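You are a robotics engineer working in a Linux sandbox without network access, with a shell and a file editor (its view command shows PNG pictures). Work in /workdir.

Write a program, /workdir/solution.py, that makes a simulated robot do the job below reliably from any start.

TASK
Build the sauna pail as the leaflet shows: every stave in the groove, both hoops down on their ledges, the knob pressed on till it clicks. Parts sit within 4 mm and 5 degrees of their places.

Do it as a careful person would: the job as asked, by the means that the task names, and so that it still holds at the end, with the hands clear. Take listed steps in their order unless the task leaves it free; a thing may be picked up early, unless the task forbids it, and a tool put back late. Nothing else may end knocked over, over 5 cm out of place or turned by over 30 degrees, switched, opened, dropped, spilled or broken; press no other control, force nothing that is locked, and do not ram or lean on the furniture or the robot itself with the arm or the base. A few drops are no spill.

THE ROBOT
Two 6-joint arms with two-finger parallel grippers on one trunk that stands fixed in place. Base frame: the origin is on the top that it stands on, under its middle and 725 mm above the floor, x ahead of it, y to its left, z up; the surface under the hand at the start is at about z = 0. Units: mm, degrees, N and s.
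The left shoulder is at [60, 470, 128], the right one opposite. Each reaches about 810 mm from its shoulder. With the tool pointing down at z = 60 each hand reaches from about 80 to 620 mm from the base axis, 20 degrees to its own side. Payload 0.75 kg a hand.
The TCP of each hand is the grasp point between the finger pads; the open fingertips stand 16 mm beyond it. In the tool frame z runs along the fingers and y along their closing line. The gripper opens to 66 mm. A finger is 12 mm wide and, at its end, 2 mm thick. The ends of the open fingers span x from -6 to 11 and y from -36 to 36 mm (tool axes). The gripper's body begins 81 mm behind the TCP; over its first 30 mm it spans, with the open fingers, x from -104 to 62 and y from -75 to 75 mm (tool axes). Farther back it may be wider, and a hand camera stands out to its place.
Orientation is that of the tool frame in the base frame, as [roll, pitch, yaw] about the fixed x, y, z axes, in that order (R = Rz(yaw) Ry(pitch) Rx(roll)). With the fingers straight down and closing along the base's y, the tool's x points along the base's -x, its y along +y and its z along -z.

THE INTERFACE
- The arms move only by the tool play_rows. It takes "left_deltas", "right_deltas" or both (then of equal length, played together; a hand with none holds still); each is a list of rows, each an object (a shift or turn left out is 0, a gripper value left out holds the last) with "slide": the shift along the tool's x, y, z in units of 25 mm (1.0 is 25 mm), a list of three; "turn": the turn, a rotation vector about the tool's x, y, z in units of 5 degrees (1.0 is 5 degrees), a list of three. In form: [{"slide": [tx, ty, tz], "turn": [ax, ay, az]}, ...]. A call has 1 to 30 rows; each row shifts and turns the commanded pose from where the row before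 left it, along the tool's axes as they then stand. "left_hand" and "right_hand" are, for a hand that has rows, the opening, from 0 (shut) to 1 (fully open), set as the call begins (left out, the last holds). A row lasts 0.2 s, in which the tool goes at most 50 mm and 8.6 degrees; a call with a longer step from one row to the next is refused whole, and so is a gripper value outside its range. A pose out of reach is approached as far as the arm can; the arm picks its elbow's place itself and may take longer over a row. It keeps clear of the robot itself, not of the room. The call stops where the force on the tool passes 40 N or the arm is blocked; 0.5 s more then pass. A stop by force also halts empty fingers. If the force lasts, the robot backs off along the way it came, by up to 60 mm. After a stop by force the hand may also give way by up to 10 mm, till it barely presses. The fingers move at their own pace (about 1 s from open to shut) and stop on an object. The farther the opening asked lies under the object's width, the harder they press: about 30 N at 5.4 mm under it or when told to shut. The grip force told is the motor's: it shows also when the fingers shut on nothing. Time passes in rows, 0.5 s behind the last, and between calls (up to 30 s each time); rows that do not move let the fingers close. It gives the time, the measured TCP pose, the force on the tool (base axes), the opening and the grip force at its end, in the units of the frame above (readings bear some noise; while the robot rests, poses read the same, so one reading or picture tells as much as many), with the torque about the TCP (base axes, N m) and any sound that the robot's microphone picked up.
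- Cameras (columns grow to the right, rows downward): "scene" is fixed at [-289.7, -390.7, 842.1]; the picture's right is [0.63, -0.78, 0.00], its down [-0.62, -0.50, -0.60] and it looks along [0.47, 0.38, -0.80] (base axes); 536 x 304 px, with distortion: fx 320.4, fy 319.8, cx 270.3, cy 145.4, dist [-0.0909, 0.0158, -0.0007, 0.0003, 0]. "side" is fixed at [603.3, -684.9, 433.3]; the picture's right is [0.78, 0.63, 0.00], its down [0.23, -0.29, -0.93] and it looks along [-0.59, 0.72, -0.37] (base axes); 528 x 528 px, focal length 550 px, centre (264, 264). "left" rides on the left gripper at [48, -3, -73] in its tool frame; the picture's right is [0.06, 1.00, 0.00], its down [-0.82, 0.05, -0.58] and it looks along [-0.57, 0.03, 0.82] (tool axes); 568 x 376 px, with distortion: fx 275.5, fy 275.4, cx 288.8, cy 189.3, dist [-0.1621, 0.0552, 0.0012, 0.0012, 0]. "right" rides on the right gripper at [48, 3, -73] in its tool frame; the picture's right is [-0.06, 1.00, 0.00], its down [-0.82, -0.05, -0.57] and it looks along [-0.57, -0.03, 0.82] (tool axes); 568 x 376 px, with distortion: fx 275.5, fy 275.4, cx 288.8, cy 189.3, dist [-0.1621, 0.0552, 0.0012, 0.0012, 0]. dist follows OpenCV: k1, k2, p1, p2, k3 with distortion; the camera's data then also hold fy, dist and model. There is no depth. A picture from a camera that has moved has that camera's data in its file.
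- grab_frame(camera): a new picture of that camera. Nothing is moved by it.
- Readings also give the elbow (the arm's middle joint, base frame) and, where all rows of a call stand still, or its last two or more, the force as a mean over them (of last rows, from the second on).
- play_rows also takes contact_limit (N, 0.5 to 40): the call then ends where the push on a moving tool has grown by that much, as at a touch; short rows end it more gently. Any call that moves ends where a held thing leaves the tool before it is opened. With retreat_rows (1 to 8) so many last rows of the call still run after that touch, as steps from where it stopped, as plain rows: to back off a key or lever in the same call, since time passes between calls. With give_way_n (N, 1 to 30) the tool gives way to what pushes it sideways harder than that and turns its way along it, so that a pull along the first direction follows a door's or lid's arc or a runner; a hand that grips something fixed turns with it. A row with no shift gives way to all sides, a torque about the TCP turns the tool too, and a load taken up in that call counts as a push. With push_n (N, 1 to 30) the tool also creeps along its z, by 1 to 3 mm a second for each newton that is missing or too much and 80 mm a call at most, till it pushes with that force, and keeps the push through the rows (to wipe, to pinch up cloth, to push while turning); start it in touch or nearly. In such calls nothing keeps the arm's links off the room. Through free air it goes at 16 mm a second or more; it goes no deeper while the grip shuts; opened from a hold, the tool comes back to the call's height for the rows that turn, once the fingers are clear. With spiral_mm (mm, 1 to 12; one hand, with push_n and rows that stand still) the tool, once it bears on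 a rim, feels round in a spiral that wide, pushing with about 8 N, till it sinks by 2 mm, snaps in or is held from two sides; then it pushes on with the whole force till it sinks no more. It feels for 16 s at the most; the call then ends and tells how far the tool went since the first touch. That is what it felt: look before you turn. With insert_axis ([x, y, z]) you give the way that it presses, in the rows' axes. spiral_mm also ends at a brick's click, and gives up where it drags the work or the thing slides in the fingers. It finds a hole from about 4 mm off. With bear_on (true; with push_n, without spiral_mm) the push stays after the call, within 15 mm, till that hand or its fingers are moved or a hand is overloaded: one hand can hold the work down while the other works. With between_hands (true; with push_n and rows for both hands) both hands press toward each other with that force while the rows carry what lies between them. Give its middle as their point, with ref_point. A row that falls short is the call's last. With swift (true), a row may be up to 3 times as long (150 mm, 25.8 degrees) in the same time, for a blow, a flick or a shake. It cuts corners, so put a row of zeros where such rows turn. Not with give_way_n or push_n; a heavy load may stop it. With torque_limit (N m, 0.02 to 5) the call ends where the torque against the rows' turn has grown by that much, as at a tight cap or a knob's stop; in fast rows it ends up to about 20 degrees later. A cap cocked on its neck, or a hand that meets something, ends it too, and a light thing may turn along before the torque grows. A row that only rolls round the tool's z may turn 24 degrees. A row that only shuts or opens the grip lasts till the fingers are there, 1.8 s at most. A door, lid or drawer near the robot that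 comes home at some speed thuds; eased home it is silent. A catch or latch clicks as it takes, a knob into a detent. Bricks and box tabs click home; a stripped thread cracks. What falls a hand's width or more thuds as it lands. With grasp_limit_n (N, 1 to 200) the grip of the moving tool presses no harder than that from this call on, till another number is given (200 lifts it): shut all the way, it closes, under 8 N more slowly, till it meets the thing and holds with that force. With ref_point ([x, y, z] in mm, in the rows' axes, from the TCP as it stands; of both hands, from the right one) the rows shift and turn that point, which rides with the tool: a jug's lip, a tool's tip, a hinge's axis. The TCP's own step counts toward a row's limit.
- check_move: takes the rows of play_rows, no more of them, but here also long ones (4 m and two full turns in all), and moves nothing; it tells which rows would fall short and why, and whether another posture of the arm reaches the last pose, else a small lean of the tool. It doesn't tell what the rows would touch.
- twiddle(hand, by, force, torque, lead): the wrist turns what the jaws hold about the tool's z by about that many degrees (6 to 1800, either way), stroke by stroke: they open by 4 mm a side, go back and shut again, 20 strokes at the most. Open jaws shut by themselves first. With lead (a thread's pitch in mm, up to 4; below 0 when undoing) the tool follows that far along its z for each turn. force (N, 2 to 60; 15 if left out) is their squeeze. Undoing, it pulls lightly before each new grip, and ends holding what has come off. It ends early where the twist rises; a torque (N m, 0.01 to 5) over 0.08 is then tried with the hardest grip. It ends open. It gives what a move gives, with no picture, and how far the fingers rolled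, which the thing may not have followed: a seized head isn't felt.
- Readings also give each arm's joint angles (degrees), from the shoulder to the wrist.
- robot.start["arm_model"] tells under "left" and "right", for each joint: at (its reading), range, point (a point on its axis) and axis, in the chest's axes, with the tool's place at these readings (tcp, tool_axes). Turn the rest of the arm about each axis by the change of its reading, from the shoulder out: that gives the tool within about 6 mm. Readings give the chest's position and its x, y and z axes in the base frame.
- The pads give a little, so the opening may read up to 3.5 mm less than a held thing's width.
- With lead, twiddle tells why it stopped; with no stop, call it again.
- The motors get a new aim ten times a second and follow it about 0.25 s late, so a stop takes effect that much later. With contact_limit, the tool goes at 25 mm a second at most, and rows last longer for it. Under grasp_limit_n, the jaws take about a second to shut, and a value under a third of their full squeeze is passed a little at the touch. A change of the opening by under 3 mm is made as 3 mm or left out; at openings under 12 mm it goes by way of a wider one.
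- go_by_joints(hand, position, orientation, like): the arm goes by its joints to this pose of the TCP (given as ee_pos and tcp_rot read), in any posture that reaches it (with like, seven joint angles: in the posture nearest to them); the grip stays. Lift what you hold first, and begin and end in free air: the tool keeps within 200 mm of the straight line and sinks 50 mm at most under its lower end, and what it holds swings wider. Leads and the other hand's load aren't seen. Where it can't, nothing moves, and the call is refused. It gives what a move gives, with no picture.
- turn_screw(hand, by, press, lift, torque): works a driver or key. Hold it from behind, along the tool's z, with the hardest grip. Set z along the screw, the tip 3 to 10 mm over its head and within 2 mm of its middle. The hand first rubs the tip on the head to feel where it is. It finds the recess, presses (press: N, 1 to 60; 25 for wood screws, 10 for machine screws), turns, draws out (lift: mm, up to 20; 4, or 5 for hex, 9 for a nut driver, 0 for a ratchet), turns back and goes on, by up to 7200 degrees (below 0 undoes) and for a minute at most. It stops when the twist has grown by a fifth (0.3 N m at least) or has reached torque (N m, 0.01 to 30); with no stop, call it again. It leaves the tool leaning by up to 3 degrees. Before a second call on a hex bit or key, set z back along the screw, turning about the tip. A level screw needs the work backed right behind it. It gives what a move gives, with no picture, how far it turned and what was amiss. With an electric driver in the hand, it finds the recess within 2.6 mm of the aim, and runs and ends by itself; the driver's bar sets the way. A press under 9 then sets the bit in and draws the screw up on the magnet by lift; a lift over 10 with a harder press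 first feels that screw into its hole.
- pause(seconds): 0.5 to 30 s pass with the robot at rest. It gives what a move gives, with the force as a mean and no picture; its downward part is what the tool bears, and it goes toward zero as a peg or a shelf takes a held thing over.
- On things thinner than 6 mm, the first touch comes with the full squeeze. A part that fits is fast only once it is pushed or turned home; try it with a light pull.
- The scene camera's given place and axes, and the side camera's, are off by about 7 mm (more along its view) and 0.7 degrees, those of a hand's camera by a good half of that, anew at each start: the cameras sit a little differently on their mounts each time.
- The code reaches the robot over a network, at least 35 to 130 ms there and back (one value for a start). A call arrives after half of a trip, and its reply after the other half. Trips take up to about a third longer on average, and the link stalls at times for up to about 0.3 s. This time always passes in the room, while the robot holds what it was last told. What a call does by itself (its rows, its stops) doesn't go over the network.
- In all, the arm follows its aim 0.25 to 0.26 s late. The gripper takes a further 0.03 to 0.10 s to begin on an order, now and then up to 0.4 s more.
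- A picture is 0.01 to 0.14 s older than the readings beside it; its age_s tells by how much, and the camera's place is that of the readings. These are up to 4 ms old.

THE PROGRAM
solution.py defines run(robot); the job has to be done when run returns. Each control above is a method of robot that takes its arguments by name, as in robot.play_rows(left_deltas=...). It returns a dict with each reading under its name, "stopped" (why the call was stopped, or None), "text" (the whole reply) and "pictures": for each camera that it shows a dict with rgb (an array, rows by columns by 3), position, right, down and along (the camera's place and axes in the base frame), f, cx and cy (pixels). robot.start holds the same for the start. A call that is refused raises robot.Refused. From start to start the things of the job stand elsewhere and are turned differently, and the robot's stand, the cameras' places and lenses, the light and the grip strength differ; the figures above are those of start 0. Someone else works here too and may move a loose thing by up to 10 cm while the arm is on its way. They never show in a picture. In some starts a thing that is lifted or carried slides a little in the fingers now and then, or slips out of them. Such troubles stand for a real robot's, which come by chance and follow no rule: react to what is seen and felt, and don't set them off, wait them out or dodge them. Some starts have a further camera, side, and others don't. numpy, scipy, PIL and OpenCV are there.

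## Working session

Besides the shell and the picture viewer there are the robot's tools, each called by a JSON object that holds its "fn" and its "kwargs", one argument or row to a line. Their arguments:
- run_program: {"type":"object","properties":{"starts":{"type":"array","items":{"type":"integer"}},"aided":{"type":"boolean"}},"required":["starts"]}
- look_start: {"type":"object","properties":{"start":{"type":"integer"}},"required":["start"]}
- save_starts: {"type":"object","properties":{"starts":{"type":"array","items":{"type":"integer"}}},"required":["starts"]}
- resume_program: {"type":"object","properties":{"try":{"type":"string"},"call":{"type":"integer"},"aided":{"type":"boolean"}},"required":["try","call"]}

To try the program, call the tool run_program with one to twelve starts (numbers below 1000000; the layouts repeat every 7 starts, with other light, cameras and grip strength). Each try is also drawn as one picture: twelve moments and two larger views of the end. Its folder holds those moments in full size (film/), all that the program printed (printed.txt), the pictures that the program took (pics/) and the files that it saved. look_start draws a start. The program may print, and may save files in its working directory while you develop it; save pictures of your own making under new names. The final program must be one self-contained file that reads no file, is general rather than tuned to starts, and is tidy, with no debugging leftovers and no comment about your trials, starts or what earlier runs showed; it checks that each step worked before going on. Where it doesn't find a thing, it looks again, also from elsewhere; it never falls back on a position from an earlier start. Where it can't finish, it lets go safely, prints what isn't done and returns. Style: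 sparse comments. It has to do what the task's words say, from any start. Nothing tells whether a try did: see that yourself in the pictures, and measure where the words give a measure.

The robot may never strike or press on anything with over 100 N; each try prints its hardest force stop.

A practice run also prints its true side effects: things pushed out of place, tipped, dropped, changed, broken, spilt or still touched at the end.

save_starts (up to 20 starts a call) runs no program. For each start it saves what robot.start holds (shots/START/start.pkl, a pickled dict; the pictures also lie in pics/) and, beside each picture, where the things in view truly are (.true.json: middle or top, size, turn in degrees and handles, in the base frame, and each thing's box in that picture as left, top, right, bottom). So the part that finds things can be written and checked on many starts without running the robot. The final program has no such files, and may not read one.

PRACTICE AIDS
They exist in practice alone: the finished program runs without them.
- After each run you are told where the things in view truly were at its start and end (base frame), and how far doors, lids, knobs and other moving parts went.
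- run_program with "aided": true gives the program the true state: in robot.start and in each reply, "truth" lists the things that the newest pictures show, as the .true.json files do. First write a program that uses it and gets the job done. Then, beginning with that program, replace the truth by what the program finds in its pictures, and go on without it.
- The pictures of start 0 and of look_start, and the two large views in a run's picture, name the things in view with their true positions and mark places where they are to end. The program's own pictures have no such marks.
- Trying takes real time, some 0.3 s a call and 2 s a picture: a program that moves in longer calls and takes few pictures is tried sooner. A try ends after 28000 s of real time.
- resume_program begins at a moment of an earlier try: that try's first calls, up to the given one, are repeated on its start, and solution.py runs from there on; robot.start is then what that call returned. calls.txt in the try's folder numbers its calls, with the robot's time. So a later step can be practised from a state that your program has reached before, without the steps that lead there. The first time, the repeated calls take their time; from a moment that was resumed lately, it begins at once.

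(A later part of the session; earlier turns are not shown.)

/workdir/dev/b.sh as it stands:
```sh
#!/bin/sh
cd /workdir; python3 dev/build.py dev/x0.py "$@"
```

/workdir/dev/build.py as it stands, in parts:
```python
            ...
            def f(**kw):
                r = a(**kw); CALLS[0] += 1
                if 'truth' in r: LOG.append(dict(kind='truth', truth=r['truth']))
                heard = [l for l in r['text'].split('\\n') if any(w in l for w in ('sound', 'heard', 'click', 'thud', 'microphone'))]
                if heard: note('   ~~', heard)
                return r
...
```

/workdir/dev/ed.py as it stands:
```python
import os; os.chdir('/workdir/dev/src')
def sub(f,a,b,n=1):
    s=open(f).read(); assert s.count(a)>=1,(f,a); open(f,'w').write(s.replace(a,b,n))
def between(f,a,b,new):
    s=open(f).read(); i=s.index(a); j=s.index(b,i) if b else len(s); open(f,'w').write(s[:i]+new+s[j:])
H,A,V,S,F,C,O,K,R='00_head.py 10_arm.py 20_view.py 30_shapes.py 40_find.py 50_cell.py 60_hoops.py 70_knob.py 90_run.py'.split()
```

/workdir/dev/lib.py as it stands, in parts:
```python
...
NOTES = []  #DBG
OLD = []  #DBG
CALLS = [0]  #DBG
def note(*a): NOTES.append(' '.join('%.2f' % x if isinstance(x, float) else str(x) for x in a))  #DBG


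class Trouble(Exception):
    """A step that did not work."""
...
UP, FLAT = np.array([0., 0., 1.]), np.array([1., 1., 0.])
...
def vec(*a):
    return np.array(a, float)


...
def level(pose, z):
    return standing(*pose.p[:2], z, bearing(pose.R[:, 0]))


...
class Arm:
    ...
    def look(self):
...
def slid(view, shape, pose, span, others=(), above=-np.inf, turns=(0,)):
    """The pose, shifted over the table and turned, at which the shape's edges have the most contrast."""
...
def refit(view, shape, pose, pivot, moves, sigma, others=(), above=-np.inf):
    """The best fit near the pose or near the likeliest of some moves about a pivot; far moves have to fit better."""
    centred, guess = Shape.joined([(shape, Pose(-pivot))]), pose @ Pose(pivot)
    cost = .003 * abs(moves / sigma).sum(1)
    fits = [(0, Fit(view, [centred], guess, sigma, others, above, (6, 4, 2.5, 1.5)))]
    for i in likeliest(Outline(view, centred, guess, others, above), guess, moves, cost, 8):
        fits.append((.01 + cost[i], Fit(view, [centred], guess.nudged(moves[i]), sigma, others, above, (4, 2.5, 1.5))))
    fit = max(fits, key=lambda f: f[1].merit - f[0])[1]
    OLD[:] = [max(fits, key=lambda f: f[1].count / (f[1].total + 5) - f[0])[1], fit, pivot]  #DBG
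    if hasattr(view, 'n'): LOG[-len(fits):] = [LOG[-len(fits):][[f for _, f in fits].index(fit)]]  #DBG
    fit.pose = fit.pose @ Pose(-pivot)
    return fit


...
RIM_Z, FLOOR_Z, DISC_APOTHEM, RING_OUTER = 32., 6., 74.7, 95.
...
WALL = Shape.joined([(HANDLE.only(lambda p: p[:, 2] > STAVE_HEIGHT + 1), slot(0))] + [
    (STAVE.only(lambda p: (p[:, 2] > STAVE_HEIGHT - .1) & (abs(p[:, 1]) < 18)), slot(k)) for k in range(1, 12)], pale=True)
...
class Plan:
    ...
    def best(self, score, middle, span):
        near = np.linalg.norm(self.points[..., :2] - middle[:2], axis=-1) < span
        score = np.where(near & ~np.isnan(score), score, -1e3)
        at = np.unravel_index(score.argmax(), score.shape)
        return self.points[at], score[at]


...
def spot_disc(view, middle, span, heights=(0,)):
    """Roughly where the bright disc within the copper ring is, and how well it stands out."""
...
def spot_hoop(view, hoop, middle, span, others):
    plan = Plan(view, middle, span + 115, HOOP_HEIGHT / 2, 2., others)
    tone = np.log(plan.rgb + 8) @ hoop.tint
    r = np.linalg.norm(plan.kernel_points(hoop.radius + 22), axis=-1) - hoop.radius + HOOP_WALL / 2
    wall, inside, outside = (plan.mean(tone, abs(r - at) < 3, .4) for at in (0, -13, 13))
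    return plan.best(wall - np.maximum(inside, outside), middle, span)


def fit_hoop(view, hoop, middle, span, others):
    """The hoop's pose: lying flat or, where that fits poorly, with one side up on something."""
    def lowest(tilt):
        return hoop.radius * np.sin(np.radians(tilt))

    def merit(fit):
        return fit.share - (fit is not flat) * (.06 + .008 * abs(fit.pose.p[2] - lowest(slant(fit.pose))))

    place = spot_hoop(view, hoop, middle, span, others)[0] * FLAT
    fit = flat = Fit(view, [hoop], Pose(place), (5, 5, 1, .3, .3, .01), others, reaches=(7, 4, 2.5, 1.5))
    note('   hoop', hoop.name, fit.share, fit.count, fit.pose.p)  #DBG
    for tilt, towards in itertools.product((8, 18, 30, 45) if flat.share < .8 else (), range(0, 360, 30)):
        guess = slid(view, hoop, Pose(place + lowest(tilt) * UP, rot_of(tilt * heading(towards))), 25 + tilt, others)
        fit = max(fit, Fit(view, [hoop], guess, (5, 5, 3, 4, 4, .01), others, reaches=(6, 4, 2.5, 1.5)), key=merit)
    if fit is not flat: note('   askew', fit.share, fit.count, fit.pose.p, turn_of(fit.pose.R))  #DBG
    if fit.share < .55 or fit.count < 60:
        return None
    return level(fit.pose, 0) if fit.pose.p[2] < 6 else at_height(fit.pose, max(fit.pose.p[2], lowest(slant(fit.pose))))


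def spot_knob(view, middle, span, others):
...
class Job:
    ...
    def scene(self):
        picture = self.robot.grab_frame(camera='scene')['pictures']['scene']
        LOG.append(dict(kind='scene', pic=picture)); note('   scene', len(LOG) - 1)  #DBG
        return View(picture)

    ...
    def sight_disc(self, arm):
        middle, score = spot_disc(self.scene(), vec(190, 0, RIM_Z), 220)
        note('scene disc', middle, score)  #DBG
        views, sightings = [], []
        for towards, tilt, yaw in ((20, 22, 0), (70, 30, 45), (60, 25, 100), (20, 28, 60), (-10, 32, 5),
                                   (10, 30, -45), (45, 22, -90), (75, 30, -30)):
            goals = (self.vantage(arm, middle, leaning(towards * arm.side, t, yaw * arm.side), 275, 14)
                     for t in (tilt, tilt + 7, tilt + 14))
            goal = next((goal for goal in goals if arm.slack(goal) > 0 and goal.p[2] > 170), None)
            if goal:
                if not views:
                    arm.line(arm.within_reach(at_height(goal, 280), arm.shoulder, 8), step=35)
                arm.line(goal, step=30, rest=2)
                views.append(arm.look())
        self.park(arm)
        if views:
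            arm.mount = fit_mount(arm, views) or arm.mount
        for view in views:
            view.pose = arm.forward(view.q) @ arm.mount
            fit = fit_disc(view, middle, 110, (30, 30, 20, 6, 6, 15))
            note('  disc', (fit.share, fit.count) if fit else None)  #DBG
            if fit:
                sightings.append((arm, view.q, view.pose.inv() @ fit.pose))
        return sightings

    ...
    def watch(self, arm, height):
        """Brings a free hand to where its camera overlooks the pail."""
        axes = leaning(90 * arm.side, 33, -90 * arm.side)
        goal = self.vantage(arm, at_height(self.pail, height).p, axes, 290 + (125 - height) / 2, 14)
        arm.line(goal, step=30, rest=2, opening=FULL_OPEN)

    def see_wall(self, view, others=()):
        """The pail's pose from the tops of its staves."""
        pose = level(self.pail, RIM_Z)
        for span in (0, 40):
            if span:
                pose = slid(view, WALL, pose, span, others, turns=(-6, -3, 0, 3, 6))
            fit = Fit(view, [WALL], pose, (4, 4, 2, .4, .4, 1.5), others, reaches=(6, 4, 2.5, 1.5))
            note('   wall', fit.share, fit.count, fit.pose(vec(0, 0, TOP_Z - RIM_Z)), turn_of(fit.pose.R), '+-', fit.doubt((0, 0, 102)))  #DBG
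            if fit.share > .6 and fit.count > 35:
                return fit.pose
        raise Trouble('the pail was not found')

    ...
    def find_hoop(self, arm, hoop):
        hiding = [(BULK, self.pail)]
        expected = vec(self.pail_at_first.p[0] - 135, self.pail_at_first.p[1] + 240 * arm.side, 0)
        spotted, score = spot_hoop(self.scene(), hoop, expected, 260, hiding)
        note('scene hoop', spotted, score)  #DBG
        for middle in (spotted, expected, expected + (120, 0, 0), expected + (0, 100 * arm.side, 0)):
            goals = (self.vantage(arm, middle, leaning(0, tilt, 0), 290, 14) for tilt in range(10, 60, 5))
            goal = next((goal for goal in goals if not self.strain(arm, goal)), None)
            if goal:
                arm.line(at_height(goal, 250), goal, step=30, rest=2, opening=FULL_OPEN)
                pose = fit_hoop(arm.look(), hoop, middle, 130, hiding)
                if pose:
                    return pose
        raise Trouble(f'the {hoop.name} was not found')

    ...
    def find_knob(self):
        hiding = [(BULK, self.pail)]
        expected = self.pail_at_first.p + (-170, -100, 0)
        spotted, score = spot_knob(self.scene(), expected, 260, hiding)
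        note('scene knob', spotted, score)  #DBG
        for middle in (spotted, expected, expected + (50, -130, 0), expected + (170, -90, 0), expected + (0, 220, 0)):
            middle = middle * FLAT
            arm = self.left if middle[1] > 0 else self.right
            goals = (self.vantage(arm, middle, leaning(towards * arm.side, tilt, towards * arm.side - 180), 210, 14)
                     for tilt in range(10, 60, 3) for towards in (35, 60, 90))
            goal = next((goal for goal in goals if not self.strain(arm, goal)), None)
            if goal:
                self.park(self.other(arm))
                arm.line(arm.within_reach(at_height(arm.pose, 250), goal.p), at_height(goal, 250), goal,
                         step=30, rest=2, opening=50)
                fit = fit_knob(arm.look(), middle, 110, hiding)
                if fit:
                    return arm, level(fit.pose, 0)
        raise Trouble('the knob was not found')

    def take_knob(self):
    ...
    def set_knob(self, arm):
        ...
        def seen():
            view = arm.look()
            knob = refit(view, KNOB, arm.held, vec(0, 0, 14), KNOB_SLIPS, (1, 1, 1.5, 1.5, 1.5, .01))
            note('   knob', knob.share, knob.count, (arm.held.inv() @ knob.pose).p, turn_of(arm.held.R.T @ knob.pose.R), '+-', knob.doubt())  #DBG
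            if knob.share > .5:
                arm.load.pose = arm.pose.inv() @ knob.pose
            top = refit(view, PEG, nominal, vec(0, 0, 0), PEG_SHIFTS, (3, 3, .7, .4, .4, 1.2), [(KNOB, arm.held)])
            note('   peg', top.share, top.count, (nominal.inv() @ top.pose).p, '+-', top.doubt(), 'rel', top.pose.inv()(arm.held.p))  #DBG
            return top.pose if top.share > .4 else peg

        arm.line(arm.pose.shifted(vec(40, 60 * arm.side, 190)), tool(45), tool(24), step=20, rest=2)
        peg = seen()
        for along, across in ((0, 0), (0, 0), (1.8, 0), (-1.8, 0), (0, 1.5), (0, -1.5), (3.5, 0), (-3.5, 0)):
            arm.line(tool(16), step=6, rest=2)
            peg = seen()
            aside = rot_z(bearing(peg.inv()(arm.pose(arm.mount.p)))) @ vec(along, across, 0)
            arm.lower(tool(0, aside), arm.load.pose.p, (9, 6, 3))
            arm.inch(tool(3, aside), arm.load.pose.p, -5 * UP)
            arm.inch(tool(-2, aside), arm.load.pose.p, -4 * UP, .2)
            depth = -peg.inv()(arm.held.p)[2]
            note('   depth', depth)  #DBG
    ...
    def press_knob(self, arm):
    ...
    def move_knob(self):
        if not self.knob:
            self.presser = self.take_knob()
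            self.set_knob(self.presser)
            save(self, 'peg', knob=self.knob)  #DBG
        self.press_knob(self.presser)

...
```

```bash
cd /workdir/dev; python3 - <<'E'
from ed import *
sub(V,"    OLD[:] = [max(fits, key=lambda f: f[1].count / (f[1].total + 5) - f[0])[1], fit, pivot]  #DBG\n","")
sub(H,"OLD = []  #DBG\n","")
sub(O,'''        pose = level(self.pail, RIM_Z)
        for span in (0, 40):
            if span:
                pose = slid(view, WALL, pose, span, others, turns=(-6, -3, 0, 3, 6))
''','''        for spans in ((), (40,), (110, 12)):
            pose = level(self.pail, RIM_Z)
            for span in spans:
                pose = slid(view, WALL, pose, span, others, turns=(-6, -3, 0, 3, 6))
''')
sub(K,'''            return top.pose if top.share > .4 else peg
''','''            if top.share < .35:
                raise Trouble('the peg is not seen')
            return top.pose
''')
sub(K,'''        peg = seen()
        for along''','''        peg, arm.clicked = seen(), False
        for along''')
sub(K,'''        if not self.knob:
            self.presser = self.take_knob()''','''        if not self.knob:
            self.watch(self.right, 95)
            self.pail = self.see_wall(self.right.look())
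            self.presser = self.take_knob()''')
sub(K,'''        self.press_knob(self.presser)''','''        if not self.presser.clicked:
            self.press_knob(self.presser)''')
sub(O,'''        spotted, score = spot_hoop(self.scene(), hoop, expected, 260, hiding)
        note('scene hoop', spotted, score)  #DBG''','''        spotted = spot_hoop(self.scene(), hoop, expected, 260, hiding)
        note('scene hoop', spotted)  #DBG''')
sub(F,"    return plan.best(wall - np.maximum(inside, outside), middle, span)","    return plan.best(wall - np.maximum(inside, outside), middle, span)[0]")
sub(F,"others)[0] * FLAT","others) * FLAT")
sub(K,'''        spotted, score = spot_knob(self.scene(), expected, 260, hiding)
        note('scene knob', spotted, score)  #DBG''','''        spotted, _ = spot_knob(self.scene(), expected, 260, hiding)
        note('scene knob', spotted)  #DBG''')
sub(C,'''        middle, score = spot_disc(self.scene(), vec(190, 0, RIM_Z), 220)
        note('scene disc', middle, score)  #DBG''','''        middle, _ = spot_disc(self.scene(), vec(190, 0, RIM_Z), 220)
        note('scene disc', middle)  #DBG''')
E
grep -h "   peg " ../runs/039_*/notes.txt ../runs/040_*/notes.txt | awk '{print $2}' | sort | head -8 | tr '\n' ' '; grep -h "   on peg " ../runs/039_*/notes.txt ../runs/040_*/notes.txt | awk '{print $3}' | sort | head -5 | tr '\n' ' ';  grep -h "   knob " ../runs/039_*/notes.txt ../runs/040_*/notes.txt | grep -e "+-" | awk '{print $2}' | sort | head -8 | tr '\n' ' '; python3 -m pyflakes --version; python3 -m pylint --version; ./b.sh
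```

```text
0.59 0.60 0.62 0.63 0.65 0.65 0.66 0.66 0.66 0.67 0.68 0.70 0.71 0.53 0.54 0.57 0.59 0.60 0.61 0.61 0.61 
python3.13: No module named pyflakes
python3.13: No module named pylint
```

{"fn": "run_program", "kwargs": {
  "starts": [53,54,55,56,57,58,59,60,61,62,63,64],
  "aided": true
}}

```text
start 53: the program ran to its end; ended at 849 s after 503 calls; force stops 0; side effects: none; picture: runs/041_start53/film.png
truly, at the start (base frame, mm): pail bottom middle [219.0, -53.0, 16.0], turned -90.0 degrees; handle stave middle [301.0, 198.0, 111.0], turned -95.0 degrees; stave middle [297.0, 148.0, 76.0], turned -95.0 degrees; stave middle [293.0, 98.0, 76.0], turned -95.0 degrees; stave middle [241.0, 203.0, 76.0], turned -95.0 degrees; stave middle [237.0, 153.0, 76.0], turned -95.0 degrees; stave middle [233.0, 103.0, 76.0], turned -95.0 degrees; stave middle [300.0, -250.0, 76.0], turned -88.0 degrees; stave middle [302.0, -300.0, 76.0], turned -88.0 degrees; stave middle [304.0, -350.0, 76.0], turned -88.0 degrees; stave middle [240.0, -252.0, 76.0], turned -88.0 degrees; stave middle [242.0, -302.0, 76.0], turned -88.0 degrees; stave middle [244.0, -352.0, 76.0], turned -88.0 degrees; copper hoop middle [85.0, 207.0, 9.0], turned -94.0 degrees; black hoop middle [86.0, -271.0, 9.0], turned -91.0 degrees; grip knob middle [5.0, -121.0, 14.0], turned -112.0 degrees
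truly, at the end (base frame, mm): pail bottom middle [234.0, -53.0, 16.0], turned -76.0 degrees; handle stave middle [314.0, -33.0, 105.0], turned 14.0 degrees; stave middle [176.0, 7.0, 70.0], turned 134.0 degrees; stave middle [154.0, -31.0, 70.0], turned 164.0 degrees; stave middle [213.0, 28.0, 70.0], turned 104.0 degrees; stave middle [256.0, 27.0, 70.0], turned 74.0 degrees; stave middle [294.0, 4.0, 70.0], turned 44.0 degrees; stave middle [253.0, -133.0, 70.0], turned -76.0 degrees; stave middle [291.0, -113.0, 70.0], turned -46.0 degrees; stave middle [313.0, -76.0, 70.0], turned -15.0 degrees; stave middle [154.0, -73.0, 70.0], turned -166.0 degrees; stave middle [174.0, -110.0, 70.0], turned -136.0 degrees; stave middle [211.0, -132.0, 70.0], turned -106.0 degrees; copper hoop middle [234.0, -52.0, 73.0], turned -6.0 degrees; black hoop middle [233.0, -54.0, 113.0], turned 179.0 degrees; grip knob middle [309.0, -34.0, 205.0], turned 153.0 degrees
The pail is built.

start 54: the program ran to its end; ended at 905 s after 521 calls; force stops 0; side effects: none; picture: runs/041_start54/film.png
truly, at the start (base frame, mm): pail bottom middle [212.0, -37.0, 16.0], turned -86.0 degrees; handle stave middle [311.0, 251.0, 111.0], turned -105.0 degrees; stave middle [298.0, 202.0, 76.0], turned -105.0 degrees; stave middle [285.0, 154.0, 76.0], turned -105.0 degrees; stave middle [253.0, 266.0, 76.0], turned -105.0 degrees; stave middle [240.0, 218.0, 76.0], turned -105.0 degrees; stave middle [227.0, 170.0, 76.0], turned -105.0 degrees; stave middle [288.0, -264.0, 76.0], turned -91.0 degrees; stave middle [287.0, -314.0, 76.0], turned -91.0 degrees; stave middle [286.0, -364.0, 76.0], turned -91.0 degrees; stave middle [228.0, -262.0, 76.0],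 turned -91.0 degrees; stave middle [227.0, -312.0, 76.0], turned -91.0 degrees; stave middle [226.0, -362.0, 76.0], turned -91.0 degrees; copper hoop middle [72.0, 201.0, 9.0], turned -92.0 degrees; black hoop middle [71.0, -277.0, 9.0], turned -93.0 degrees; grip knob middle [3.0, -134.0, 14.0], turned -85.0 degrees
truly, at the end (base frame, mm): pail bottom middle [236.0, -12.0, 16.0], turned -74.0 degrees; handle stave middle [316.0, 12.0, 105.0], turned 17.0 degrees; stave middle [176.0, 45.0, 70.0], turned 136.0 degrees; stave middle [155.0, 8.0, 70.0], turned 166.0 degrees; stave middle [212.0, 68.0, 70.0], turned 106.0 degrees; stave middle [255.0, 69.0, 70.0], turned 77.0 degrees; stave middle [293.0, 49.0, 70.0], turned 47.0 degrees; stave middle [317.0, -31.0, 70.0], turned -13.0 degrees; stave middle [297.0, -68.0, 70.0], turned -44.0 degrees; stave middle [259.0, -91.0, 70.0], turned -74.0 degrees; stave middle [216.0, -92.0, 70.0], turned -104.0 degrees; stave middle [179.0, -71.0, 70.0], turned -134.0 degrees; stave middle [156.0, -35.0, 70.0], turned -164.0 degrees; copper hoop middle [236.0, -12.0, 73.0], turned -4.0 degrees; black hoop middle [236.0, -12.0, 113.0], turned 176.0 degrees; grip knob middle [312.0, 11.0, 205.0], turned 174.0 degrees
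Trying again, as the right hand met something on its way down.
The pail is built.

start 55: the program ran to its end; ended at 929 s after 528 calls; force stops 0; side effects: none; picture: runs/041_start55/film.png
truly, at the start (base frame, mm): pail bottom middle [162.0, -15.0, 16.0], turned -88.0 degrees; handle stave middle [264.0, 226.0, 111.0], turned -95.0 degrees; stave middle [260.0, 176.0, 76.0], turned -95.0 degrees; stave middle [256.0, 126.0, 76.0], turned -95.0 degrees; stave middle [204.0, 231.0, 76.0], turned -95.0 degrees; stave middle [200.0, 181.0, 76.0], turned -95.0 degrees; stave middle [196.0, 131.0, 76.0], turned -95.0 degrees; stave middle [238.0, -197.0, 76.0], turned -91.0 degrees; stave middle [238.0, -247.0, 76.0], turned -91.0 degrees; stave middle [237.0, -297.0, 76.0], turned -91.0 degrees; stave middle [178.0, -197.0, 76.0], turned -91.0 degrees; stave middle [178.0, -247.0, 76.0], turned -91.0 degrees; stave middle [177.0, -297.0, 76.0], turned -91.0 degrees; copper hoop middle [23.0, 238.0, 9.0], turned -97.0 degrees; black hoop middle [23.0, -262.0, 9.0], turned -93.0 degrees; grip knob middle [30.0, -118.0, 14.0], turned -83.0 degrees
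truly, at the end (base frame, mm): pail bottom middle [230.0, -25.0, 16.0], turned -78.0 degrees; handle stave middle [311.0, -7.0, 105.0], turned 13.0 degrees; stave middle [175.0, 37.0, 70.0], turned 132.0 degrees; stave middle [151.0, 1.0, 70.0], turned 162.0 degrees; stave middle [213.0, 56.0, 70.0], turned 102.0 degrees; stave middle [256.0, 54.0, 70.0], turned 72.0 degrees; stave middle [291.0, 31.0, 70.0], turned 42.0 degrees; stave middle [249.0, -105.0, 70.0], turned -78.0 degrees; stave middle [287.0, -85.0, 70.0], turned -48.0 degrees; stave middle [309.0, -49.0, 70.0], turned -17.0 degrees; stave middle [149.0, -43.0, 70.0], turned -168.0 degrees; stave middle [169.0, -82.0, 70.0], turned -137.0 degrees; stave middle [206.0, -104.0, 70.0], turned -108.0 degrees; copper hoop middle [230.0, -25.0, 73.0], turned -45.0 degrees; black hoop middle [231.0, -26.0, 113.0], turned 176.0 degrees; grip knob middle [308.0, -8.0, 205.0], turned -177.0 degrees
Trying again, as the black hoop slipped out of the right hand.
The pail is built.

start 56: the program ran to its end; ended at 916 s after 539 calls; force stops 0; side effects: none; picture: runs/041_start56/film.png
truly, at the start (base frame, mm): pail bottom middle [186.0, 13.0, 16.0], turned -77.0 degrees; handle stave middle [258.0, 278.0, 111.0], turned -101.0 degrees; stave middle [249.0, 229.0, 76.0], turned -101.0 degrees; stave middle [239.0, 180.0, 76.0], turned -101.0 degrees; stave middle [199.0, 289.0, 76.0], turned -101.0 degrees; stave middle [190.0, 240.0, 76.0], turned -101.0 degrees; stave middle [180.0, 191.0, 76.0], turned -101.0 degrees; stave middle [247.0, -223.0, 76.0], turned -97.0 degrees; stave middle [241.0, -272.0, 76.0], turned -97.0 degrees; stave middle [235.0, -322.0, 76.0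], turned -97.0 degrees; stave middle [188.0, -215.0, 76.0], turned -97.0 degrees; stave middle [182.0, -265.0, 76.0], turned -97.0 degrees; stave middle [175.0, -314.0, 76.0], turned -97.0 degrees; copper hoop middle [38.0, 254.0, 9.0], turned -89.0 degrees; black hoop middle [23.0, -251.0, 9.0], turned -84.0 degrees; grip knob middle [18.0, -95.0, 14.0], turned -94.0 degrees
truly, at the end (base frame, mm): pail bottom middle [241.0, 2.0, 16.0], turned -74.0 degrees; handle stave middle [320.0, 28.0, 105.0], turned 18.0 degrees; stave middle [180.0, 59.0, 70.0], turned 136.0 degrees; stave middle [160.0, 21.0, 70.0], turned 166.0 degrees; stave middle [216.0, 82.0, 70.0], turned 107.0 degrees; stave middle [259.0, 83.0, 70.0], turned 77.0 degrees; stave middle [297.0, 63.0, 70.0], turned 48.0 degrees; stave middle [322.0, -15.0, 70.0], turned -12.0 degrees; stave middle [303.0, -53.0, 70.0], turned -43.0 degrees; stave middle [161.0, -22.0, 70.0], turned -163.0 degrees; stave middle [267.0, -76.0, 70.0], turned -73.0 degrees; stave middle [223.0, -79.0, 70.0], turned -104.0 degrees; stave middle [185.0, -59.0, 70.0], turned -133.0 degrees; copper hoop middle [240.0, 2.0, 73.0], turned -12.0 degrees; black hoop middle [241.0, 2.0, 113.0], turned -135.0 degrees; grip knob middle [316.0, 26.0, 205.0], turned 165.0 degrees
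The pail is built.

start 57: the program ran to its end; ended at 890 s after 511 calls; force stops 0; side effects: none; picture: runs/041_start57/film.png
truly, at the start (base frame, mm): pail bottom middle [207.0, -26.0, 16.0], turned -95.0 degrees; handle stave middle [319.0, 233.0, 111.0], turned -106.0 degrees; stave middle [306.0, 185.0, 76.0], turned -106.0 degrees; stave middle [292.0, 137.0, 76.0], turned -106.0 degrees; stave middle [261.0, 249.0, 76.0], turned -106.0 degrees; stave middle [248.0, 201.0, 76.0], turned -106.0 degrees; stave middle [234.0, 153.0, 76.0], turned -106.0 degrees; stave middle [323.0, -232.0, 76.0], turned -93.0 degrees; stave middle [321.0, -282.0, 76.0], turned -93.0 degrees; stave middle [319.0, -332.0, 76.0], turned -93.0 degrees; stave middle [263.0, -229.0, 76.0], turned -93.0 degrees; stave middle [261.0, -279.0, 76.0], turned -93.0 degrees; stave middle [259.0, -329.0, 76.0], turned -93.0 degrees; copper hoop middle [73.0, 193.0, 9.0], turned -90.0 degrees; black hoop middle [71.0, -279.0, 9.0], turned -100.0 degrees; grip knob middle [67.0, -137.0, 14.0], turned -73.0 degrees
truly, at the end (base frame, mm): pail bottom middle [240.0, -14.0, 16.0], turned -74.0 degrees; handle stave middle [319.0, 11.0, 105.0], turned 17.0 degrees; stave middle [179.0, 43.0, 70.0], turned 137.0 degrees; stave middle [159.0, 4.0, 70.0], turned 167.0 degrees; stave middle [216.0, 65.0, 70.0], turned 107.0 degrees; stave middle [259.0, 67.0, 70.0], turned 77.0 degrees; stave middle [297.0, 47.0, 70.0], turned 47.0 degrees; stave middle [321.0, -33.0, 70.0], turned -13.0 degrees; stave middle [301.0, -70.0, 70.0], turned -44.0 degrees; stave middle [264.0, -92.0, 70.0], turned -73.0 degrees; stave middle [221.0, -94.0, 70.0], turned -104.0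 degrees; stave middle [183.0, -75.0, 70.0], turned -133.0 degrees; stave middle [161.0, -39.0, 70.0], turned -163.0 degrees; copper hoop middle [240.0, -15.0, 73.0], turned -2.0 degrees; black hoop middle [240.0, -15.0, 113.0], turned 171.0 degrees; grip knob middle [316.0, 10.0, 205.0], turned -154.0 degrees
The pail is built.

start 58: the program ran to its end; ended at 882 s after 515 calls; force stops 0; side effects: none; picture: runs/041_start58/film.png
truly, at the start (base frame, mm): pail bottom middle [218.0, -51.0, 16.0], turned -94.0 degrees; handle stave middle [312.0, 208.0, 111.0], turned -97.0 degrees; stave middle [306.0, 159.0, 76.0], turned -97.0 degrees; stave middle [300.0, 109.0, 76.0], turned -97.0 degrees; stave middle [253.0, 216.0, 76.0], turned -97.0 degrees; stave middle [247.0, 166.0, 76.0], turned -97.0 degrees; stave middle [241.0, 116.0, 76.0], turned -97.0 degrees; stave middle [310.0, -255.0, 76.0], turned -99.0 degrees; stave middle [302.0, -304.0, 76.0], turned -99.0 degrees; stave middle [295.0, -353.0, 76.0], turned -99.0 degrees; stave middle [250.0, -246.0, 76.0], turned -99.0 degrees; stave middle [243.0, -295.0, 76.0], turned -99.0 degrees; stave middle [235.0, -344.0, 76.0], turned -99.0 degrees; copper hoop middle [81.0, 200.0, 9.0], turned -100.0 degrees; black hoop middle [78.0, -279.0, 9.0], turned -80.0 degrees; grip knob middle [32.0, -126.0, 14.0], turned -89.0 degrees
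truly, at the end (base frame, mm): pail bottom middle [233.0, -44.0, 16.0], turned -74.0 degrees; handle stave middle [313.0, -21.0, 105.0], turned 16.0 degrees; stave middle [173.0, 13.0, 70.0], turned 136.0 degrees; stave middle [153.0, -25.0, 70.0], turned 166.0 degrees; stave middle [211.0, 36.0, 70.0], turned 106.0 degrees; stave middle [253.0, 36.0, 70.0], turned 76.0 degrees; stave middle [291.0, 16.0, 70.0], turned 46.0 degrees; stave middle [314.0, -64.0, 70.0], turned -14.0 degrees; stave middle [294.0, -101.0, 70.0], turned -45.0 degrees; stave middle [257.0, -123.0, 70.0], turned -74.0 degrees; stave middle [214.0, -124.0, 70.0], turned -104.0 degrees; stave middle [176.0, -104.0, 70.0], turned -133.0 degrees; stave middle [154.0, -68.0, 70.0], turned -163.0 degrees; copper hoop middle [234.0, -45.0, 73.0], turned -12.0 degrees; black hoop middle [234.0, -45.0, 113.0], turned -170.0 degrees; grip knob middle [309.0, -22.0, 205.0], turned -178.0 degrees
The pail is built.

start 59: the program ran to its end; ended at 907 s after 527 calls; force stops 0; side effects: none; picture: runs/041_start59/film.png
truly, at the start (base frame, mm): pail bottom middle [203.0, -39.0, 16.0], turned -99.0 degrees; handle stave middle [320.0, 242.0, 111.0], turned -91.0 degrees; stave middle [320.0, 192.0, 76.0], turned -91.0 degrees; stave middle [319.0, 142.0, 76.0], turned -91.0 degrees; stave middle [260.0, 243.0, 76.0], turned -91.0 degrees; stave middle [260.0, 193.0, 76.0], turned -91.0 degrees; stave middle [259.0, 143.0, 76.0], turned -91.0 degrees; stave middle [310.0, -261.0, 76.0], turned -107.0 degrees; stave middle [296.0, -309.0, 76.0], turned -107.0 degrees; stave middle [282.0, -357.0, 76.0], turned -107.0 degrees; stave middle [253.0, -244.0, 76.0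], turned -107.0 degrees; stave middle [238.0, -292.0, 76.0], turned -107.0 degrees; stave middle [224.0, -340.0, 76.0], turned -107.0 degrees; copper hoop middle [82.0, 199.0, 9.0], turned -104.0 degrees; black hoop middle [62.0, -266.0, 9.0], turned -90.0 degrees; grip knob middle [-1.0, -117.0, 14.0], turned -90.0 degrees
truly, at the end (base frame, mm): pail bottom middle [240.0, -11.0, 16.0], turned -73.0 degrees; handle stave middle [319.0, 15.0, 105.0], turned 19.0 degrees; stave middle [178.0, 45.0, 70.0], turned 137.0 degrees; stave middle [159.0, 7.0, 70.0], turned 167.0 degrees; stave middle [214.0, 68.0, 70.0], turned 108.0 degrees; stave middle [257.0, 71.0, 70.0], turned 78.0 degrees; stave middle [295.0, 51.0, 70.0], turned 48.0 degrees; stave middle [321.0, -27.0, 70.0], turned -12.0 degrees; stave middle [302.0, -66.0, 70.0], turned -43.0 degrees; stave middle [264.0, -89.0, 70.0], turned -73.0 degrees; stave middle [222.0, -90.0, 70.0], turned -103.0 degrees; stave middle [183.0, -71.0, 70.0], turned -133.0 degrees; stave middle [160.0, -35.0, 70.0], turned -163.0 degrees; copper hoop middle [240.0, -11.0, 73.0], turned -14.0 degrees; black hoop middle [240.0, -11.0, 113.0], turned 180.0 degrees; grip knob middle [315.0, 14.0, 205.0], turned 160.0 degrees
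The pail is built.

start 60: the program ran to its end; ended at 895 s after 546 calls; force stops 0; side effects: none; picture: runs/041_start60/film.png
truly, at the start (base frame, mm): pail bottom middle [219.0, -53.0, 16.0], turned -90.0 degrees; handle stave middle [301.0, 198.0, 111.0], turned -95.0 degrees; stave middle [297.0, 148.0, 76.0], turned -95.0 degrees; stave middle [293.0, 98.0, 76.0], turned -95.0 degrees; stave middle [241.0, 203.0, 76.0], turned -95.0 degrees; stave middle [237.0, 153.0, 76.0], turned -95.0 degrees; stave middle [233.0, 103.0, 76.0], turned -95.0 degrees; stave middle [300.0, -250.0, 76.0], turned -88.0 degrees; stave middle [302.0, -300.0, 76.0], turned -88.0 degrees; stave middle [304.0, -350.0, 76.0], turned -88.0 degrees; stave middle [240.0, -252.0, 76.0], turned -88.0 degrees; stave middle [242.0, -302.0, 76.0], turned -88.0 degrees; stave middle [244.0, -352.0, 76.0], turned -88.0 degrees; copper hoop middle [85.0, 207.0, 9.0], turned -94.0 degrees; black hoop middle [86.0, -271.0, 9.0], turned -91.0 degrees; grip knob middle [5.0, -121.0, 14.0], turned -112.0 degrees
truly, at the end (base frame, mm): pail bottom middle [233.0, -53.0, 16.0], turned -74.0 degrees; handle stave middle [313.0, -31.0, 105.0], turned 16.0 degrees; stave middle [172.0, 4.0, 70.0], turned 136.0 degrees; stave middle [152.0, -35.0, 70.0], turned 166.0 degrees; stave middle [209.0, 27.0, 70.0], turned 106.0 degrees; stave middle [253.0, 28.0, 70.0], turned 76.0 degrees; stave middle [291.0, 6.0, 70.0], turned 46.0 degrees; stave middle [256.0, -133.0, 70.0], turned -74.0 degrees; stave middle [292.0, -111.0, 70.0], turned -44.0 degrees; stave middle [313.0, -74.0, 70.0], turned -14.0 degrees; stave middle [153.0, -77.0, 70.0], turned -164.0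 degrees; stave middle [175.0, -113.0, 70.0], turned -134.0 degrees; stave middle [213.0, -134.0, 70.0], turned -104.0 degrees; copper hoop middle [233.0, -53.0, 73.0], turned -5.0 degrees; black hoop middle [233.0, -53.0, 113.0], turned -179.0 degrees; grip knob middle [309.0, -32.0, 205.0], turned 158.0 degrees
The pail is built.

start 61: the program ran to its end; ended at 955 s after 557 calls; force stops 0; side effects: none; picture: runs/041_start61/film.png
truly, at the start (base frame, mm): pail bottom middle [212.0, -37.0, 16.0], turned -86.0 degrees; handle stave middle [311.0, 251.0, 111.0], turned -105.0 degrees; stave middle [298.0, 202.0, 76.0], turned -105.0 degrees; stave middle [285.0, 154.0, 76.0], turned -105.0 degrees; stave middle [253.0, 266.0, 76.0], turned -105.0 degrees; stave middle [240.0, 218.0, 76.0], turned -105.0 degrees; stave middle [227.0, 170.0, 76.0], turned -105.0 degrees; stave middle [288.0, -264.0, 76.0], turned -91.0 degrees; stave middle [287.0, -314.0, 76.0], turned -91.0 degrees; stave middle [286.0, -364.0, 76.0], turned -91.0 degrees; stave middle [228.0, -262.0, 76.0], turned -91.0 degrees; stave middle [227.0, -312.0, 76.0], turned -91.0 degrees; stave middle [226.0, -362.0, 76.0], turned -91.0 degrees; copper hoop middle [72.0, 201.0, 9.0], turned -92.0 degrees; black hoop middle [71.0, -277.0, 9.0], turned -93.0 degrees; grip knob middle [3.0, -134.0, 14.0], turned -85.0 degrees
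truly, at the end (base frame, mm): pail bottom middle [232.0, -9.0, 16.0], turned -74.0 degrees; handle stave middle [311.0, 15.0, 105.0], turned 16.0 degrees; stave middle [172.0, 48.0, 70.0], turned 136.0 degrees; stave middle [151.0, 11.0, 70.0], turned 166.0 degrees; stave middle [209.0, 71.0, 70.0], turned 106.0 degrees; stave middle [252.0, 71.0, 70.0], turned 76.0 degrees; stave middle [289.0, 51.0, 70.0], turned 46.0 degrees; stave middle [313.0, -29.0, 70.0], turned -13.0 degrees; stave middle [292.0, -66.0, 70.0], turned -44.0 degrees; stave middle [254.0, -88.0, 70.0], turned -74.0 degrees; stave middle [210.0, -90.0, 70.0], turned -104.0 degrees; stave middle [173.0, -68.0, 70.0], turned -134.0 degrees; stave middle [152.0, -31.0, 70.0], turned -164.0 degrees; copper hoop middle [232.0, -10.0, 73.0], turned -4.0 degrees; black hoop middle [232.0, -9.0, 113.0], turned 175.0 degrees; grip knob middle [308.0, 14.0, 205.0], turned 172.0 degrees
Trying again, as the black hoop slipped out of the right hand.
The pail is built.

start 62: the program ran to its end; ended at 884 s after 512 calls; force stops 0; side effects: none; picture: runs/041_start62/film.png
truly, at the start (base frame, mm): pail bottom middle [162.0, -15.0, 16.0], turned -88.0 degrees; handle stave middle [264.0, 226.0, 111.0], turned -95.0 degrees; stave middle [260.0, 176.0, 76.0], turned -95.0 degrees; stave middle [256.0, 126.0, 76.0], turned -95.0 degrees; stave middle [204.0, 231.0, 76.0], turned -95.0 degrees; stave middle [200.0, 181.0, 76.0], turned -95.0 degrees; stave middle [196.0, 131.0, 76.0], turned -95.0 degrees; stave middle [238.0, -197.0, 76.0], turned -91.0 degrees; stave middle [238.0, -247.0, 76.0], turned -91.0 degrees; stave middle [237.0, -297.0, 76.0], turned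 -91.0 degrees; stave middle [178.0, -197.0, 76.0], turned -91.0 degrees; stave middle [178.0, -247.0, 76.0], turned -91.0 degrees; stave middle [177.0, -297.0, 76.0], turned -91.0 degrees; copper hoop middle [23.0, 238.0, 9.0], turned -97.0 degrees; black hoop middle [23.0, -262.0, 9.0], turned -93.0 degrees; grip knob middle [30.0, -118.0, 14.0], turned -83.0 degrees
truly, at the end (base frame, mm): pail bottom middle [229.0, -25.0, 16.0], turned -77.0 degrees; handle stave middle [309.0, -6.0, 105.0], turned 14.0 degrees; stave middle [173.0, 36.0, 70.0], turned 132.0 degrees; stave middle [150.0, 0.0, 70.0], turned 163.0 degrees; stave middle [210.0, 55.0, 70.0], turned 103.0 degrees; stave middle [253.0, 54.0, 70.0], turned 73.0 degrees; stave middle [289.0, 32.0, 70.0], turned 44.0 degrees; stave middle [249.0, -106.0, 70.0], turned -77.0 degrees; stave middle [286.0, -85.0, 70.0], turned -47.0 degrees; stave middle [309.0, -48.0, 70.0], turned -16.0 degrees; stave middle [148.0, -44.0, 70.0], turned -167.0 degrees; stave middle [168.0, -82.0, 70.0], turned -137.0 degrees; stave middle [206.0, -105.0, 70.0], turned -107.0 degrees; copper hoop middle [229.0, -26.0, 73.0], turned -46.0 degrees; black hoop middle [229.0, -26.0, 113.0], turned 176.0 degrees; grip knob middle [306.0, -7.0, 205.0], turned -178.0 degrees
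The pail is built.

start 63: the program ran to its end; ended at 956 s after 551 calls; force stops 0; side effects: none; picture: runs/041_start63/film.png
truly, at the start (base frame, mm): pail bottom middle [186.0, 13.0, 16.0], turned -77.0 degrees; handle stave middle [258.0, 278.0, 111.0], turned -101.0 degrees; stave middle [249.0, 229.0, 76.0], turned -101.0 degrees; stave middle [239.0, 180.0, 76.0], turned -101.0 degrees; stave middle [199.0, 289.0, 76.0], turned -101.0 degrees; stave middle [190.0, 240.0, 76.0], turned -101.0 degrees; stave middle [180.0, 191.0, 76.0], turned -101.0 degrees; stave middle [247.0, -223.0, 76.0], turned -97.0 degrees; stave middle [241.0, -272.0, 76.0], turned -97.0 degrees; stave middle [235.0, -322.0, 76.0], turned -97.0 degrees; stave middle [188.0, -215.0, 76.0], turned -97.0 degrees; stave middle [182.0, -265.0, 76.0], turned -97.0 degrees; stave middle [175.0, -314.0, 76.0], turned -97.0 degrees; copper hoop middle [38.0, 254.0, 9.0], turned -89.0 degrees; black hoop middle [23.0, -251.0, 9.0], turned -84.0 degrees; grip knob middle [18.0, -95.0, 14.0], turned -94.0 degrees
truly, at the end (base frame, mm): pail bottom middle [241.0, -3.0, 16.0], turned -73.0 degrees; handle stave middle [321.0, 21.0, 105.0], turned 16.0 degrees; stave middle [181.0, 54.0, 70.0], turned 136.0 degrees; stave middle [161.0, 16.0, 70.0], turned 166.0 degrees; stave middle [218.0, 77.0, 70.0], turned 106.0 degrees; stave middle [261.0, 78.0, 70.0], turned 77.0 degrees; stave middle [299.0, 57.0, 70.0], turned 47.0 degrees; stave middle [322.0, -22.0, 70.0], turned -14.0 degrees; stave middle [302.0, -61.0, 70.0], turned -44.0 degrees; stave middle [265.0, -83.0, 70.0], turned -74.0 degrees; stave middle [222.0, -83.0, 70.0], turned -103.0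 degrees; stave middle [184.0, -63.0, 70.0], turned -133.0 degrees; stave middle [162.0, -26.0, 70.0], turned -163.0 degrees; copper hoop middle [242.0, -3.0, 73.0], turned -20.0 degrees; black hoop middle [242.0, -4.0, 113.0], turned -136.0 degrees; grip knob middle [317.0, 20.0, 205.0], turned -167.0 degrees
Trying again, as the knob is not where it was.
Trying again, as the right hand met something on its way down.
The pail is built.

start 64: the program ran to its end; ended at 873 s after 508 calls; force stops 0; side effects: none; picture: runs/041_start64/film.png
truly, at the start (base frame, mm): pail bottom middle [207.0, -26.0, 16.0], turned -95.0 degrees; handle stave middle [319.0, 233.0, 111.0], turned -106.0 degrees; stave middle [306.0, 185.0, 76.0], turned -106.0 degrees; stave middle [292.0, 137.0, 76.0], turned -106.0 degrees; stave middle [261.0, 249.0, 76.0], turned -106.0 degrees; stave middle [248.0, 201.0, 76.0], turned -106.0 degrees; stave middle [234.0, 153.0, 76.0], turned -106.0 degrees; stave middle [323.0, -232.0, 76.0], turned -93.0 degrees; stave middle [321.0, -282.0, 76.0], turned -93.0 degrees; stave middle [319.0, -332.0, 76.0], turned -93.0 degrees; stave middle [263.0, -229.0, 76.0], turned -93.0 degrees; stave middle [261.0, -279.0, 76.0], turned -93.0 degrees; stave middle [259.0, -329.0, 76.0], turned -93.0 degrees; copper hoop middle [73.0, 193.0, 9.0], turned -90.0 degrees; black hoop middle [71.0, -279.0, 9.0], turned -100.0 degrees; grip knob middle [67.0, -137.0, 14.0], turned -73.0 degrees
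truly, at the end (base frame, mm): pail bottom middle [240.0, -13.0, 16.0], turned -73.0 degrees; handle stave middle [320.0, 11.0, 105.0], turned 17.0 degrees; stave middle [180.0, 43.0, 70.0], turned 137.0 degrees; stave middle [159.0, 5.0, 70.0], turned 167.0 degrees; stave middle [216.0, 66.0, 70.0], turned 107.0 degrees; stave middle [259.0, 67.0, 70.0], turned 77.0 degrees; stave middle [297.0, 47.0, 70.0], turned 47.0 degrees; stave middle [321.0, -31.0, 70.0], turned -13.0 degrees; stave middle [302.0, -69.0, 70.0], turned -43.0 degrees; stave middle [265.0, -92.0, 70.0], turned -73.0 degrees; stave middle [223.0, -94.0, 70.0], turned -103.0 degrees; stave middle [185.0, -75.0, 70.0], turned -133.0 degrees; stave middle [161.0, -39.0, 70.0], turned -163.0 degrees; copper hoop middle [240.0, -13.0, 73.0], turned -1.0 degrees; black hoop middle [241.0, -14.0, 113.0], turned 172.0 degrees; grip knob middle [316.0, 10.0, 205.0], turned -154.0 degrees
The pail is built.
```

```bash
cd /workdir; cat dev/build.py; python3 dev/build.py final; wc solution.py; python3 dev/rep.py 041 | head -80
```

```text
import sys,glob,re
final='final' in sys.argv
extra=[a for a in sys.argv[1:] if a.endswith('.py')]
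files=[f for f in sorted(glob.glob('/workdir/dev/src/*.py')) ]
s=''.join(open(f).read() for f in files)
open('/workdir/dev/lib.py','w').write(s)
s+=''.join(open(f).read() for f in extra)
if final:
    s=''.join(l for l in s.splitlines(True) if not l.rstrip().endswith('#DBG'))
    s=re.sub(r'\n{4,}','\n\n\n',s)
else:
    s+='''

_run = run
def run(robot):
    import traceback
    class Counted:
        def __getattr__(self, k):
            a = getattr(robot, k)
            if k in ('start', 'Refused'): return a
            def f(**kw):
                r = a(**kw); CALLS[0] += 1
                if 'truth' in r: LOG.append(dict(kind='truth', truth=r['truth']))
                heard = [l for l in r['text'].split('\\n') if any(w in l for w in ('sound', 'heard', 'click', 'thud', 'microphone'))]
                if heard: note('   ~~', heard)
                return r
            return f
    try:
        _run(Counted())
    except Exception:
        traceback.print_exc(); note(traceback.format_exc())
    finally:
        pickle.dump(LOG, open('log.pkl', 'wb')); open('notes.txt', 'w').write('\\n'.join(NOTES) + '\\n')
'''
open('/workdir/solution.py','w').write(s)
 1556  9270 76427 solution.py
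# 041_start53 | The pail is built.
   !! path beyond limits [ 55.36  20.72  11.23   0.24  79.78 -35.87] [ 65.15  52.39  70.17  2 ; 2 drags | 6:t10 [0.84 y4 z1] | 10:t10 [0.87 y1 z-13] | hoop s-2 e-2.1 on.69 on.82 z64 t1 | hoop s0 e-1.1 on.95 on.88 z103 t0 | knob d7 snap
# 041_start54 | The pail is built.
   !! path beyond limits [ 54.98  36.8   24.57   0.04 115.77  54.87] [ 55.45  40.72  29.17    ; TROUBLE the right hand met something on its way down ; 3 drags | hoop s-1 e-2.3 on.70 on.82 z64 t0 | hoop s-1 e-3.7 on.93 on.82 z103 t0 | knob d7 snap
# 041_start55 | The pail is built.
   2 drags | 0:t10 [0.61 y2 z-7] | 8:t10 P0.44/22 | hoop !lim s-0 e-4.2 on.83 on.84 z64 t0 | hoop !left <the black hoop slipped out of the right hand> | hoop s-1 e-4.2 on.90 on.80 z102 t1 | knob d6 snap
# 041_start56 | The pail is built.
   2 drags | 5:t18 [0.48 y1 z0] | 8:t10 P0.46/21 | 9:t10 [0.76 y-1 z-5] P0.38/24 P0.41/26 [0.53 y2 z1] d0 P0.25/5 P0.42/25 d21 P0.42/31 | hoop s1 e-2.8 on.79 on.91 z64 t1 | hoop !lim s-1 e-3.2 on.96 on.93 z103 t1 | knob d5 snap
# 041_start57 | The pail is built.
   2 drags | 0:t10 [0.72 y4 z1] | 7:t10 P0.52/33 | 8:t10 P0.50/30 | hoop s-1 e-3.3 on.73 on.67 z64 t1 | hoop s2 e-6.1 on.98 on.75 z103 t1 | knob d7 snap
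# 041_start58 | The pail is built.
   !! path beyond limits [ 56.62  17.39  16.14   0.1   77.8  -35.4 ] [ 66.55  49.38  75.28  2 ; 2 drags | 0:t14 !lim [0.61 y3 z5] d12 | 5:t32 [0.48 y1 z-0] | 8:t10 P0.50/29 | hoop s-0 e-2.6 on.74 on.78 z64 t1 | hoop s-0 e-2.3 on.95 on.73 z103 t1 | knob d5 snap
# 041_start59 | The pail is built.
   3 drags | 1:t12 [0.81 y4 z2] | 6:t18 [0.88 y4 z2] | 8:t10 d-0 P0.48/29 | hoop s0 e-1.6 on.70 on.75 z64 t1 | hoop s-0 e-2.9 on.94 on.93 z102 t1 | knob d6 snap
# 041_start60 | The pail is built.
   2 drags | 0:t14 d5 d4 | 4:t10 [0.54 y1 z0] | 5:t32 [0.47 y2 z-0] | 6:t10 d-0 | 10:t10 [0.81 y2 z4] | 8:t10 [0.83 y2 z0] d0 P0.42/28 | hoop s-1 e-2.5 on.68 on.78 z64 t1 | hoop s-0 e-1.9 on.94 on.85 z102 t1 | knob d5 snap
# 041_start61 | The pail is built.
   3 drags | 0:t10 [0.65 y3 z6] [0.72 y1 z-4] [0.62 y-1 z-4] d21 | 2:t10 [0.80 y1 z-6] | hoop s-1 e-2.0 on.73 on.90 z85 t15 | ease on.81 on.78 z63 t0 | hoop !left <the black hoop slipped out of the right hand> | hoop s-1 e-2.8 on.89 on.79 z103 t0 | knob d5 snap
# 041_start62 | The pail is built.
   2 drags | 2:t10 [0.79 y1 z-6] | hoop !lim s-0 e-2.9 on.81 on.67 z64 t1 | hoop s-0 e-5.0 on.96 on.93 z103 t1 | knob d5 snap
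# 041_start63 | The pail is built.
   2 drags | 5:t20 [0.48 y2 z-0] | 6:t20 [0.85 y4 z2] | 9:t10 [0.72 y-1 z4] | hoop s1 e-3.5 on.79 on.84 z64 t1 | hoop !lim s-0 e-3.7 on.85 on.74 z103 t1 | knob N0.00 <the knob is not where it was> | knob <the right hand met something on its way down> | knob d5 snap
# 041_start64 | The pail is built.
   2 drags | 6:t10 [0.87 y-3 z-12] | 8:t10 P0.54/29 | 9:t10 [0.49 y0 z-1] | hoop s-0 e-0.9 on.75 on.52 z64 t0 | hoop s1 e-5.7 on.91 on.80 z103 t1 | knob d5 snap
```

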